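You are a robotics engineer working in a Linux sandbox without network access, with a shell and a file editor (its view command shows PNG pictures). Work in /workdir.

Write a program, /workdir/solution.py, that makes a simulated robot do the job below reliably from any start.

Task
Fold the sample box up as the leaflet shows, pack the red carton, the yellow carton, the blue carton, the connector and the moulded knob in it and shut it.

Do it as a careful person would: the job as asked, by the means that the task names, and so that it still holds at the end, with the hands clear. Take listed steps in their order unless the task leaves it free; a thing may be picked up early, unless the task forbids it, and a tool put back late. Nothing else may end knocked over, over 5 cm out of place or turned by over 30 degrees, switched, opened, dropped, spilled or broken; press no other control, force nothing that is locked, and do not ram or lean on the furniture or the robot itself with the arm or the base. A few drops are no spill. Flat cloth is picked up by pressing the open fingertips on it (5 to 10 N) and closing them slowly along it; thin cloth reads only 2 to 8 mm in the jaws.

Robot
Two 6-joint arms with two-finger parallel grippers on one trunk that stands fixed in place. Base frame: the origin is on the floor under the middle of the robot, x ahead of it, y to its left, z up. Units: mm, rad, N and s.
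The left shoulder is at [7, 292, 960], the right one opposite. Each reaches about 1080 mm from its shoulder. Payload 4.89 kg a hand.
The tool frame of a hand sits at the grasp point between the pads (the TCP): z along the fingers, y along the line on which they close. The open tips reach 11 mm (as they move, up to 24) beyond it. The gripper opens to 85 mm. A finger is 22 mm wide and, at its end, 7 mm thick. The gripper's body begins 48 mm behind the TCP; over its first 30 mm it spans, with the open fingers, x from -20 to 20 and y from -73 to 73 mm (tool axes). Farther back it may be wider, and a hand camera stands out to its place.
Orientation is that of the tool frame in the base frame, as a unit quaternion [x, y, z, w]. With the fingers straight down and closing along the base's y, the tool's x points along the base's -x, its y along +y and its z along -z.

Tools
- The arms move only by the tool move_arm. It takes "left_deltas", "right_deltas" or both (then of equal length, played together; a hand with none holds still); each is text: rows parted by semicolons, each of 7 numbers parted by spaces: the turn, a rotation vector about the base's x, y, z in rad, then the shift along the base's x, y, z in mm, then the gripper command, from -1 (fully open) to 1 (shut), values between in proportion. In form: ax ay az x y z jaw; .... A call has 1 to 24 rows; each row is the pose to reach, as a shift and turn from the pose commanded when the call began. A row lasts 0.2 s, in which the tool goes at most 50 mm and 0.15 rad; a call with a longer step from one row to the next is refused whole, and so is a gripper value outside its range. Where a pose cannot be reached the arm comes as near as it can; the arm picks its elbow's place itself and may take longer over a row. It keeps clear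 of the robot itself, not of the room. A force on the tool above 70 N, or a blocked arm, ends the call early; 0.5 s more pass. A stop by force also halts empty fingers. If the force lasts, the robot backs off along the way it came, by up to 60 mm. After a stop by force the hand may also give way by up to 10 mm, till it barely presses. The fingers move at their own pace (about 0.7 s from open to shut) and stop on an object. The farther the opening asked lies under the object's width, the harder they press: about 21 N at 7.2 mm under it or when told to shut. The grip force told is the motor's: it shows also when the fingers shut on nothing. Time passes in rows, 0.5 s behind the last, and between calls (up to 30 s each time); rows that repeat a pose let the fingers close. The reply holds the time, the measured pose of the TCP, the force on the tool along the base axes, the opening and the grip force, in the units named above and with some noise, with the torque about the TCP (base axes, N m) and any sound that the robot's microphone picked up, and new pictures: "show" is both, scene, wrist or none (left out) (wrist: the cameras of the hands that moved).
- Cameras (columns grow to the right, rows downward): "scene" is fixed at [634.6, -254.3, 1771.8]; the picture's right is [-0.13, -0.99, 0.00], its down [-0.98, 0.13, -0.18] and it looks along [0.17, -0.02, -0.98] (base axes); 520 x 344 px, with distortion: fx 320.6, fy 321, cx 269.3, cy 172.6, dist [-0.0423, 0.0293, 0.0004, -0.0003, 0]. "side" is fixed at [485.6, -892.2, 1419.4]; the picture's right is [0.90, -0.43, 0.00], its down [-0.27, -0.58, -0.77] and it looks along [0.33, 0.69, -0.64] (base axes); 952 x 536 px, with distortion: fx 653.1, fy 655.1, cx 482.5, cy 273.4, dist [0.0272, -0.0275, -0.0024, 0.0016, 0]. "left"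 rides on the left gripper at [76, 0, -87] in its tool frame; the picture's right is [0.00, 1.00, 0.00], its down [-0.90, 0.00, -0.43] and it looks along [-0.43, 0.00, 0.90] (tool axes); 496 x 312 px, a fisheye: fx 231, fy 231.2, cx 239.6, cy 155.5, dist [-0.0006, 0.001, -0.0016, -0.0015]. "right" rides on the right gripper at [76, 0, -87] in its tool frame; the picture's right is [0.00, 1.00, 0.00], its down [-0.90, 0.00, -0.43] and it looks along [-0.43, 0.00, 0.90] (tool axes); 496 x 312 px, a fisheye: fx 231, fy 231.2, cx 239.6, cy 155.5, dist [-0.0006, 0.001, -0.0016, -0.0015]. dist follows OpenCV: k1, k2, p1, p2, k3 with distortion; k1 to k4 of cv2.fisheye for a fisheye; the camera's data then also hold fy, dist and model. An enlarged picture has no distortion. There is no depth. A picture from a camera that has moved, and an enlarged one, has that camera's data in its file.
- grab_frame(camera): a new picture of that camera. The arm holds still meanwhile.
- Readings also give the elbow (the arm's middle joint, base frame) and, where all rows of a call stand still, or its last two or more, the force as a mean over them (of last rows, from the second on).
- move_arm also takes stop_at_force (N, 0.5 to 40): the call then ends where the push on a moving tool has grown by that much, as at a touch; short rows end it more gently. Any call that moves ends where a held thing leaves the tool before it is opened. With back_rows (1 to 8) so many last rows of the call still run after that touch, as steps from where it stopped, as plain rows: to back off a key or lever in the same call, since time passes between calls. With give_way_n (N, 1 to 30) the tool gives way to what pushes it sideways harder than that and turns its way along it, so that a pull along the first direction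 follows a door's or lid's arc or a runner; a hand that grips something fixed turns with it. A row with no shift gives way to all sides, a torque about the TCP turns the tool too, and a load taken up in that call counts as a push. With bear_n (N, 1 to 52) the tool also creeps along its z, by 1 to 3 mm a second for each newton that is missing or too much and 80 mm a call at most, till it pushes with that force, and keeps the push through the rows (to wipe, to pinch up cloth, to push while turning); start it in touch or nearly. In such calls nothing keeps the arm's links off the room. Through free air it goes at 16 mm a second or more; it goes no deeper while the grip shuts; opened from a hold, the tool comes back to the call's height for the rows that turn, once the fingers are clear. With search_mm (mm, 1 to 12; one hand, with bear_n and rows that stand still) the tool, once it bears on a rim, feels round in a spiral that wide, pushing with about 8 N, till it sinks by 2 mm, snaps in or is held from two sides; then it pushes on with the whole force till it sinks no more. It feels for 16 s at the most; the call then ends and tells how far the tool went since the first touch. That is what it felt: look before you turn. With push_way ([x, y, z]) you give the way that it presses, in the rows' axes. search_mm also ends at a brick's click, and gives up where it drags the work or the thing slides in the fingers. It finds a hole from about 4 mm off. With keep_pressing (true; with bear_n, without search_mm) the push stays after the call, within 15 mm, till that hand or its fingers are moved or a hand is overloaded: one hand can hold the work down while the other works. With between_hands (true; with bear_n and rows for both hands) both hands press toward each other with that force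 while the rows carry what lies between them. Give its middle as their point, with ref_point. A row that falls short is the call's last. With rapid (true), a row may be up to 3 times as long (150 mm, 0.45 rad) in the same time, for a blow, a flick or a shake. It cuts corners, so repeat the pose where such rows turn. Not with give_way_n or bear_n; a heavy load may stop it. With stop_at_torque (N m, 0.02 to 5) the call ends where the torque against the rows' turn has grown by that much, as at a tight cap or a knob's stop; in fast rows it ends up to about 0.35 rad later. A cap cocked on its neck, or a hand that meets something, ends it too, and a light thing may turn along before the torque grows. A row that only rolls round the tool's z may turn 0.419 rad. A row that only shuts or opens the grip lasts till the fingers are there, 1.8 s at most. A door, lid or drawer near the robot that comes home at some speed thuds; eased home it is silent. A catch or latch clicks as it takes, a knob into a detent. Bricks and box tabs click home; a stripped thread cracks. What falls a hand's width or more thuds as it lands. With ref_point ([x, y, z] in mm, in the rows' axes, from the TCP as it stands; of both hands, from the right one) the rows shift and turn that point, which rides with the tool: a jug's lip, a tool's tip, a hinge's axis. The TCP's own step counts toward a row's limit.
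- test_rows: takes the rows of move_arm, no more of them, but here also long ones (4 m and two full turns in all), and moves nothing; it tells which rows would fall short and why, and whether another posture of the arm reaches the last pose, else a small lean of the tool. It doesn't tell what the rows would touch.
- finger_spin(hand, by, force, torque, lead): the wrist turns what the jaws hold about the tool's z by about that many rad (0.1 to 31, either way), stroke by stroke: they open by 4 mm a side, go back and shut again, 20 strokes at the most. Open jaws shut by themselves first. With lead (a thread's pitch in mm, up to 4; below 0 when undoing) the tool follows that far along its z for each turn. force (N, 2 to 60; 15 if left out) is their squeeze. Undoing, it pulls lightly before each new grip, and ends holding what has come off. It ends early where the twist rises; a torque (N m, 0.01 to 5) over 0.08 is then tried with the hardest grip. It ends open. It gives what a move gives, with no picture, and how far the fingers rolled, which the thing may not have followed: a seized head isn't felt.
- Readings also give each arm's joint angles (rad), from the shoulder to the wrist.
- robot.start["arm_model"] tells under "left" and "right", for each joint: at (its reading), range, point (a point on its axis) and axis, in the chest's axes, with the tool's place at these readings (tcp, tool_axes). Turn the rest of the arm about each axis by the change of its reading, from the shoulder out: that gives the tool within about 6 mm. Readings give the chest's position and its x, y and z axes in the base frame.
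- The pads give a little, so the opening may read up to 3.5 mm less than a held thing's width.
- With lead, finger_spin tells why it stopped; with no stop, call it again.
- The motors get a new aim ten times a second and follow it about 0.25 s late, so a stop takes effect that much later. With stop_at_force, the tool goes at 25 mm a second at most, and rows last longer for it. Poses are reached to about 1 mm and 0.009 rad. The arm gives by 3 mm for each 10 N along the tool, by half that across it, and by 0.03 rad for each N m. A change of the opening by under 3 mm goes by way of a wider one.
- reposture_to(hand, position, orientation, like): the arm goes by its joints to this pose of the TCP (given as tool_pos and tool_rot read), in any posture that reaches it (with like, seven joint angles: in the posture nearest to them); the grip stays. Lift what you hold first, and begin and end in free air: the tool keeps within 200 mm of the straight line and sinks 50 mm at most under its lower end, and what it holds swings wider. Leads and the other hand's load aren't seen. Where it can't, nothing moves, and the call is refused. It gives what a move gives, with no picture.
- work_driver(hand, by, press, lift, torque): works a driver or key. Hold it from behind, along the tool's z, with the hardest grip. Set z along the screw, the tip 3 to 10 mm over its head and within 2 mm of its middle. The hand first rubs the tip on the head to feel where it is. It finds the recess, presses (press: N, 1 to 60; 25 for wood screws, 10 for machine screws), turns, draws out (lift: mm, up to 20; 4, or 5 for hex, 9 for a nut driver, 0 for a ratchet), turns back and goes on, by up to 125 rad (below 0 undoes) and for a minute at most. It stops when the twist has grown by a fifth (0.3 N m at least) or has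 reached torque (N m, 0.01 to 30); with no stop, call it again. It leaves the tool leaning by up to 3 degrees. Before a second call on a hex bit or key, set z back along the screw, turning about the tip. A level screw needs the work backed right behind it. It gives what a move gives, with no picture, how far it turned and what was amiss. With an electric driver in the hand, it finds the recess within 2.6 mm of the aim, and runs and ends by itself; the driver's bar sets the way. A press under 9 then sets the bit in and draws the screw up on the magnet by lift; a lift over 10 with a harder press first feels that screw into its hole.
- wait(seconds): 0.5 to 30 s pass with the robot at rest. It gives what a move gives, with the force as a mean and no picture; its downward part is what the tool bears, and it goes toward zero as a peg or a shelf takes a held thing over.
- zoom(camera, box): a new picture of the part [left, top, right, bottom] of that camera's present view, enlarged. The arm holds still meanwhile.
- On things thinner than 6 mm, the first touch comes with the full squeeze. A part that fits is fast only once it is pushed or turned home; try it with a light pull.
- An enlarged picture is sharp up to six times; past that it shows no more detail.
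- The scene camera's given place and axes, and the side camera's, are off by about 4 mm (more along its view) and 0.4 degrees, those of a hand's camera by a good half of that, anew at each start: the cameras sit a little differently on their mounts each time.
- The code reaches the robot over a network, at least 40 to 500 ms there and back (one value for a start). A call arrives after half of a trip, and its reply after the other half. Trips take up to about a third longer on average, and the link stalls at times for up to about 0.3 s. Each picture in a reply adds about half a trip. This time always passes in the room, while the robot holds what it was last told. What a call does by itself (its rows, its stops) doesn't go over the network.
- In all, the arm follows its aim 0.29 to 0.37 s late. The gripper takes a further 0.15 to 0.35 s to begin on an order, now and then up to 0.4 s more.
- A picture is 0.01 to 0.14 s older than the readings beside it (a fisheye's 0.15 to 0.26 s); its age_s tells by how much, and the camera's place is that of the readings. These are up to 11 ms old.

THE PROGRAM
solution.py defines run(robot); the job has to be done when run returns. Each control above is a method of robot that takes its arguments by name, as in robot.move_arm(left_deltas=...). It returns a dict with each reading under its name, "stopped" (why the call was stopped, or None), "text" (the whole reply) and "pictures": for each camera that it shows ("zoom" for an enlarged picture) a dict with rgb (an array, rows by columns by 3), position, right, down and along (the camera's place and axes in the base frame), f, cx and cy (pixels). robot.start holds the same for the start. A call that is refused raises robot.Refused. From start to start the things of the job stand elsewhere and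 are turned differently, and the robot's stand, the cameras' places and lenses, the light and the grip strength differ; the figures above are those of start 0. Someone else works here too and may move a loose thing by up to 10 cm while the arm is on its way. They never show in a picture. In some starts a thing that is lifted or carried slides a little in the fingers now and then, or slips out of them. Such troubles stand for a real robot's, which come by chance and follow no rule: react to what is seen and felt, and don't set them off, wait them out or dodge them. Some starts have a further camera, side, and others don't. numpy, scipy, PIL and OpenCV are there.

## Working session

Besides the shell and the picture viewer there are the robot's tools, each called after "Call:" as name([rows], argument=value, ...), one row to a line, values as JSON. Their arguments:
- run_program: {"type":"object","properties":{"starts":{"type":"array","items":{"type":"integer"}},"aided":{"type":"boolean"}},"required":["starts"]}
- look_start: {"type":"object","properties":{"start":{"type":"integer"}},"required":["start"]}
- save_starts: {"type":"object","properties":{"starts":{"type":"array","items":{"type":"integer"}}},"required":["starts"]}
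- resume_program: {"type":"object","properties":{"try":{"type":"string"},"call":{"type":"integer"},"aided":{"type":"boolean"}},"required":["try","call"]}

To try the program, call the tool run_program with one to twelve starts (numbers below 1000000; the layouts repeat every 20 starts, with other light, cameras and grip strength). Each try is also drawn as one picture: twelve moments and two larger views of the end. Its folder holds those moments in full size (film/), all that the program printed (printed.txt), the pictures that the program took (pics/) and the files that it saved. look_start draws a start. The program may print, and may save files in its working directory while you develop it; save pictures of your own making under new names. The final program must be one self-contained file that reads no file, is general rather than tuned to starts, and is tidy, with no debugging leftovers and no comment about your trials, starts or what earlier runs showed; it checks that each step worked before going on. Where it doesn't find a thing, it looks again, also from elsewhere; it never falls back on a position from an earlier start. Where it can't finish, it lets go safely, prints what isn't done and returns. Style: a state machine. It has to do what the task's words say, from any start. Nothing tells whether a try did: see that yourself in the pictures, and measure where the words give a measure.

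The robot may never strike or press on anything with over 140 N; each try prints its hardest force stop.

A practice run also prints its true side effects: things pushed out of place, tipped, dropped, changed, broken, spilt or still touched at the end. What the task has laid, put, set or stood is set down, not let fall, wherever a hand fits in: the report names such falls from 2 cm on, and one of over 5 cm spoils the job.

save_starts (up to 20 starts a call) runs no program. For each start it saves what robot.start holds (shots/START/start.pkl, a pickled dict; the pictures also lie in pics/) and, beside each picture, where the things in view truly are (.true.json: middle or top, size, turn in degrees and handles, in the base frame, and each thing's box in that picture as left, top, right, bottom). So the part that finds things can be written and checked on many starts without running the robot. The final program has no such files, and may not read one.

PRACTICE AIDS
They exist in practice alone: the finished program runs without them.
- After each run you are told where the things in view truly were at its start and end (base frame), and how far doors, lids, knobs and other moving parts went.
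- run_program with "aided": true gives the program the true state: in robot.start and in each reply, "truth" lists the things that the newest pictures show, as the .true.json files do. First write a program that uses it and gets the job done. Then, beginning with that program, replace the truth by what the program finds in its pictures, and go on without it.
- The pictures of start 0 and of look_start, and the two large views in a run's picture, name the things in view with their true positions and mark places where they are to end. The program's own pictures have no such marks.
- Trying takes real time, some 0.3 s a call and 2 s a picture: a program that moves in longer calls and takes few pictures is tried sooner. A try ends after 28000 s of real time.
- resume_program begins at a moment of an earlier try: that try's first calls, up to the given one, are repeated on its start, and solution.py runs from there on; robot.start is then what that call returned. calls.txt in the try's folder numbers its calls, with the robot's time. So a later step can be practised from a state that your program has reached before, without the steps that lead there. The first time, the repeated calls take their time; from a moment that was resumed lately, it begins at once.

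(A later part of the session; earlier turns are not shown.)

```bash
cd /workdir && cat runs/062_start624/printed.txt | cut -c1-200 | tail -50; sed -n 255,300p src/vision.py; cat br.sh; cat dev/hooks.py | head -120
```

```text
Trouble in packing the things: injected drop
Trouble in packing the things: the red carton lay where the jaws could not take it
Trouble in packing the things: the red carton lay where the jaws could not take it
Trouble in packing the things: the red carton lay where the jaws could not take it
Trouble in packing the things: the red carton lay where the jaws could not take it
Trouble in packing the things: the red carton lay where the jaws could not take it
Trouble in packing the things: the red carton lay where the jaws could not take it
Trouble in packing the things: the red carton lay where the jaws could not take it
Trouble in packing the things: stopped in row 4 (right hand): the force on the tool passed its limit at 70 N (the readings are from after the stop); the commanded pose is now the measured one
Trouble in packing the things: the red carton lay where the jaws could not take it
Trouble in packing the things: the red carton lay where the jaws could not take it
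Trouble in packing the things: the red carton lay where the jaws could not take it
Trouble in packing the things: injected drop
Trouble in packing the things: the yellow carton lay where the jaws could not take it
Trouble in packing the things: injected drop
Trouble in packing the things: the blue carton lay where the jaws could not take it
Trouble in packing the things: the blue carton lay where the jaws could not take it
Trouble in packing the things: the blue carton lay where the jaws could not take it
Trouble in packing the things: injected drop
Trouble in packing the things: the connector lay where the jaws could not take it
Trouble in packing the things: injected drop
Trouble in packing the things: the moulded knob lay where the jaws could not take it
Trouble in packing the things: the moulded knob lay where the jaws could not take it
Not done: packing the things, shutting the lid, pressing the front wall down.
    lengths = np.linalg.norm(sides, axis=1)
    run = (np.arange(40) + 0.5) / 40 * lengths.sum()
    side = np.searchsorted(np.cumsum(lengths), run)
    points = hull[side] + sides[side] * (1 - (np.cumsum(lengths)[side] - run) / lengths[side])[:, None]
    normals = sides[side][:, ::-1] * [1, -1] / lengths[side, None]
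    middle = thing.point(0, 0, thing.size[2] / 2)
    points = points + (view.pixels(middle + offsets) - view.pixels(middle))[:, None]
    gap = max(1.0, lengths.sum() / 130)
    return np.clip(sample(response, points - gap * normals) - sample(response, points + gap * normals), 0, 1).mean(1)


def fit_thing(view, guess, span):
    """The best pose of a thing near the guess, lying on any of its faces, and how well it fits."""
    response, (a, b, c) = view.response(guess.name), SIZES[guess.name]
    best = (-1.0, guess)
    for size, trust in [((a, b, c), 1.0)] + ([] if b < c + 2 or guess.round else [((a, c, b), 0.9), ((b, c, a), 0.9)]):
        thing, step, turns = Thing(guess.name, guess.origin, guess.yaw, size), span / 6, np.arange(-90, 90, 15.0)
        for count in (6, 3, 3):
            offsets = grid(Frame((0, 0, 0), 0), *[np.arange(-count, count + 1) * step] * 2).reshape(-1, 3)
            turns = turns[:1] * 0 if guess.round else turns
            scores = np.array([outline_score(view, response, thing.at(Frame(thing.origin, thing.yaw + t)), offsets)
                               for t in turns])
            row, column = np.unravel_index(np.argmax(scores), scores.shape)
            thing = thing.at(Frame(thing.origin + offsets[column], thing.yaw + turns[row]))
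            step, turns = step / 2.5, np.arange(-3, 4) * (turns[-1] - turns[0]) / max(len(turns) - 1, 1) / 3
        best = max(best, (scores.max() * trust, thing), key=lambda x: x[0])
    return best


def search_thing(view, name, places):
    """The best match for the named thing among a grid of places on the table."""
    pixels = view.pixels(places + UP * 10)
    seen = sample(view.response(name), pixels)
    if 'carton' in name:
        # A label covers all but the rim of a carton's top.
        seen = ndimage.grey_closing(seen, 7)
    blobs = ndimage.gaussian_filter(seen, 3.5) - ndimage.gaussian_filter(seen, 7)
    peaks = np.argwhere((blobs == ndimage.maximum_filter(blobs, 11)) & (blobs > 0.01))
    peaks = sorted(peaks, key=lambda p: -blobs[p[0], p[1]])[:4]
    return max([fit_thing(view, Thing(name, places[row, column], 0), 15) for row, column in peaks],
               key=lambda x: x[0], default=(0.0, None))


def cover(views, box):
    """The pixels of card within the box's silhouettes, less those of anything else that is not dark."""
    return sum(float((view.silhouette(box) * view.evidence).sum()) for view in views)
#!/bin/bash
# ./br.sh "OPT dict" extra.py state1.pkl state2.pkl ...   (states are told apart by the robot's time)
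cd /workdir
python3 - "$1" "${@:3}" > dev/opt.py <<'Q'
import sys,os,re
print('OPT='+sys.argv[1]); print('OPT["resumes"]={}')
for f in sys.argv[2:]:
    c=int(os.path.basename(f)[1:4]); L=open(os.path.dirname(f)+'/log.txt').read()
    t=float(re.search(r'^%d \w+ t ([\d.]+)'%c,L,re.M)[1])
    print('OPT["resumes"][%r]=(%d,%r)'%(t,c,open(f,'rb').read())); print(f,c,t,file=sys.stderr)
Q
./mk.sh src/motion.py src/model.py src/vision.py src/paths.py src/job.py dev/opt.py dev/hooks.py $2

# ---- development only
import pickle,time,traceback
np.set_printoptions(precision=1,suppress=True,linewidth=220)
LOG=open('log.txt','w')
def log(*a):
    print(*a,file=LOG); LOG.flush()
TRUTH={}; COUNT=[0]; JOB=[None]; SHOT=[0]
OPT=globals().get('OPT',{})
def note(r):
    for t in r.get('truth') or []: TRUTH[t['name']]=dict(t,call=COUNT[0])
SHORT={('side',-1):('left side','Ls'),('side',1):('right side','Rs'),('ear',-1,-1):('left front ear','LF'),('ear',1,-1):('right front ear','RF'),('ear',-1,1):('left back ear','LB'),('ear',1,1):('right back ear','RB'),'front':('front wall','fw'),'top':('wall top','wt'),'inner':('inner wall','iw'),'back':('back wall','bw'),'lid':('lid','lid'),'tuck':('lid flap','tk'),('wing',-1):('left lid wing','Lw'),('wing',1):('right lid wing','Rw')}
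def true_box():
    t=TRUTH.get('sample box')
    if not t: return None
    f={k:TRUTH['sample box '+n]['now'] for k,(n,_) in SHORT.items() if 'sample box '+n in TRUTH}
    B=Box([*t['centre'][:2],740],t['yaw'],f)
    if 'sample box lid' in TRUTH:
        q=B.local(TRUTH['sample box lid']['pivot']); B.folds['back']=np.degrees(np.arctan2(q[2]-1.5,q[1]-64))*(TRUTH['sample box lid']['call']>=t['call'])
    return B
def angles(B): return ' '.join('%s%.0f'%(v[1],B.folds[k]) for k,v in SHORT.items() if abs(B.folds[k])>2)
_call=Arms.call
def _logged(s,name,**k):
    r=_call(s,name,**k); COUNT[0]+=1; note(r)
    if 't' in r:
        hs=[h for h in HANDS if h+'_deltas' in k] or HANDS
        extra=[l for l in r['text'].split('\n') if not l.startswith(('t:','left_','right_','chest','left joints','right joints','stopped in','truth'))]
        B=true_box()
        log(COUNT[0],name[:4],'t',r['t'],*[f"{h[0]} p{s.pose(h,min(85,s.width(h))).tip} F{np.array(s.reading[h+'_wrist_force'])} w{s.width(h)} q6 {np.degrees(s.reading[h+'_joint angles'][6]):.0f}" for h in hs],(r['stopped'] or '')[:150],*[e[:200] for e in extra],'|',angles(B) if B else '')
    return r
Arms.call=_logged
def dump(kind,views,**more):
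    SHOT[0]+=1
    pickle.dump(dict(kind=kind,call=COUNT[0],pictures=[(v.camera,v.picture) for v in views],truth=dict(TRUTH),job=state_of(JOB[0]),**more),open('v%03d_%s.pkl'%(SHOT[0],kind),'wb'))
def plain(x):
    if isinstance(x,(Frame,Pose)): return ('@',type(x).__name__,{k:plain(v) for k,v in vars(x).items()})
    if type(x) is dict: return {k:plain(v) for k,v in x.items()}
    return x
def unplain(x):
    if isinstance(x,tuple) and len(x)==3 and isinstance(x[0],str) and x[0]=='@':
        o=object.__new__(globals()[x[1]]); o.__dict__.update({k:unplain(v) for k,v in x[2].items()}); return o
    if type(x) is dict: return {k:unplain(v) for k,v in x.items()}
    return x
def state_of(j): return {k:plain(v) for k,v in vars(j).items() if k not in('arms','scene')}
def box_error(B):
    T=true_box()
    return 'err %s %.1f z%.1f | seen %s | true %s'%(T.local(B.origin)[:2],wrap(B.yaw-T.yaw),B.origin[2],angles(B),angles(T)) if T else 'at %s %.1f | seen %s'%(B.origin,B.yaw,angles(B))
_read_box=read_box
def read_box(views,box,unsure):
    dump('look',views); t0=time.process_time()
    B,q=_read_box(views,box,unsure); T=true_box()
    log('##',COUNT[0],'look v%d q%.2f'%(SHOT[0],q),box_error(B),'cpu%.1f'%(time.process_time()-t0))
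    if OPT.get('help') and T:
        if apart(T.origin,B.origin)>3 or abs(wrap(T.yaw-B.yaw))>1.5: B=B.at(Frame([*T.origin[:2],B.origin[2]],T.yaw)); log('## HELP pose')
        bad={k:T.folds[k] for k in SHORT if abs(T.folds[k]-B.folds[k])>20 and not(B.locked and k in LOCKED) and abs(T.folds[k])<170 and TRUTH.get('sample box '+SHORT[k][0] if k!='back' else 'sample box lid',{}).get('call',-9)>=COUNT[0]-1}
        if bad: B=B.folded(bad); log('## HELP folds',bad)
        q=1
    return B,q
_has_moved=has_moved
def has_moved(views,box):
    dump('guard',views); T=true_box(); g=max(min(cover([v],t)-cover([v],box) for v in views) for t in nudged(box,12))
    r=_has_moved(views,box)
    log('##',COUNT[0],'guard v%d gain %.0f'%(SHOT[0],g),'MOVED' if r else 'ok','true shift',box.local(T.origin)[:2] if T else '')
    return r
_find_edge=find_edge
def find_edge(*a):
    q,E=_find_edge(*a); log('## edge q%.2f'%q,E.origin[:2],'%.1f'%E.yaw); return q,E
_fit_box=fit_box
def fit_box(views,box,loose=None,mounts=None,**k):
    if mounts: dump('calib',views)
    B,q=_fit_box(views,box,loose,mounts,**k)
    if mounts:
        log('## calib q%.2f'%q,box_error(B),{c:np.round(m,2).tolist() for c,m in mounts.items()})
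        if OPT.get('help'): q=1
    return B,q
def thing_error(t):
    T=TRUTH.get(t.name)
    return '%s %s size %s '%(t.name,t.origin,t.size)+('err %s %.0f tilt %s'%((t.origin-T['centre'])[:2],0 if t.round else wrap(t.yaw-T['yaw'],180),T['tilt']) if T else '')
_search_thing=search_thing; _fit_thing=fit_thing; DEPTH=[0]
def helped(q,t,name):
    T=TRUTH.get(name)
    if OPT.get('help') and T and (t is None or q<0.3 or apart(t.origin,T['centre'])>5 or t.size!=SIZES[name] or (not t.round and abs(wrap(t.yaw-T['yaw'],180))>10)):
        log('## HELP thing'); return 1,Thing(name,[*T['centre'][:2],T['foot_top_z'][0]],T['yaw'])
    return q,t
def search_thing(view,name,places):
    dump('search',[view],name=name,places=places[::max(1,len(places)-1),::max(1,places.shape[1]-1)]); DEPTH[0]+=1
    q,t=_search_thing(view,name,places); DEPTH[0]-=1
    log('##',COUNT[0],'search v%d %s q%.2f'%(SHOT[0],view.camera,q),thing_error(t) if t else name+' none')
    return helped(q,t,name)
def fit_thing(view,guess,span):
    q,t=_fit_thing(view,guess,span)
    if DEPTH[0]: return q,t
    dump('fit',[view],guess=plain(guess)); log('##',COUNT[0],'fit v%d q%.2f'%(SHOT[0],q),thing_error(t))
    return helped(q,t,guess.name)
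class Halt(Exception): pass
def wrap_state(name):
    f=getattr(Job,name)
    def g(s):
        if name==OPT.get('until'): raise Halt()
        JOB[0]=s; pickle.dump((name,state_of(s),{h:vars(p) for h,p in s.arms.aim.items()}),open('s%03d_%s.pkl'%(COUNT[0],name),'wb'))
        log('## ---- call',COUNT[0],'t%.0f'%s.arms.reading['t'],name,*(['edge',s.edge.origin,'%.1f'%s.edge.yaw,s.ends] if name in('calibrate','make_room') else []))
        try:
            if OPT.get('scene') and name!=OPT.get('was') and name not in('find','calibrate','make_room'):
                v=s.overview(); dump('scene',[v]); q,B=search_box(v,s.box,200); log('## scene q%.2f'%q,box_error(B)[:30])
            OPT['was']=name
            return f(s)
        except Exception as e:
            log('## SETBACK',repr(e)[:300],[x.lineno for x in traceback.extract_tb(e.__traceback__)])
            if not isinstance(e,(Setback,s.arms.robot.Refused)): log(traceback.format_exc())
            OPT['setbacks']=OPT.get('setbacks',9)-1
            if OPT['setbacks']<0: raise Halt()
            raise
    setattr(Job,name,g)
for _n in STEPS: wrap_state(_n)
_run=run
def run(robot):
    note(robot.start)
    if 'resumes' in OPT:
        OPT['call'],OPT['resume']=OPT['resumes'][min(OPT['resumes'],key=lambda t:abs(t-robot.start['t']))]
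    if 'resume' in OPT:
```

```bash
cd /workdir && grep -n "pack" runs/062_start624/log.txt | head -40; python3 dev/brief.py runs/062_start624/log.txt | cut -c1-260 | tail -70
```

```text
202:## ---- call 134 t399 pack
219:## ---- call 145 t427 pack
236:## ---- call 156 t457 pack
249:## ---- call 164 t479 pack
262:## ---- call 172 t502 pack
275:## ---- call 180 t525 pack
288:## ---- call 188 t547 pack
301:## ---- call 196 t570 pack
314:## ---- call 204 t593 pack
327:## ---- call 212 t615 pack
340:## ---- call 220 t638 pack
353:## ---- call 228 t661 pack
366:## ---- call 236 t684 pack
384:## ---- call 249 t720 pack
406:## ---- call 262 t753 pack
429:## ---- call 277 t795 pack
451:## ---- call 290 t827 pack
475:## ---- call 303 t860 pack
497:## ---- call 316 t894 pack
520:## ---- call 328 t927 pack
544:## ---- call 341 t960 pack
566:## ---- call 352 t990 pack
575:## ---- call 358 t1005 pack
599:## ---- call 371 t1038 pack
621:## ---- call 382 t1068 pack
647:## ---- call 395 t1101 pack
673:## ---- call 409 t1141 pack
699:## ---- call 422 t1171 pack
727:## ---- call 435 t1202 pack
756:## ---- call 450 t1242 pack
find@0 {edge q1.00 [ 589. -258.3] -90.4}
calibrate@6 q0.77 err [ 0.1 -2. ] -0.3 {edge q0.38 [ 589. -258.] -90.1}
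make_room@11 {INJECT drag fallback -20}
sides@16 L.78 @22 L.71 @30 L.78 @38 L.69
ears@39 @49 L.60 @60 L.66
front_wall@61 @66 L.66 <74 stopped in row 6 (right hand): the held thing left the tool> <83 heard: click, click> @87 L.69
turn_round@88 @94 L.74
lid_flaps@96 @103 L.70 @111 L.70 @119 L.77
back_wall@120 @125 L.69 @133 L.74
pack@134 {INJECT drop red carton row 9 of 19 [-88.5 -12.8 56. ]} {SETBACK Setback('injected drop') [1769, 1562, 1803, 1466, 1818]} @145 L.76 search(v49 right red q0.04 err [ 125. -403.2] -24) search(v50 scene red q0.63 err [-0. -1.] -85) search(v51 right red q
    Ls89 Rs89 LF90 RF90 LB94 RB92 fw89 wt83 iw96 tk43 Lw91 Rw87
```

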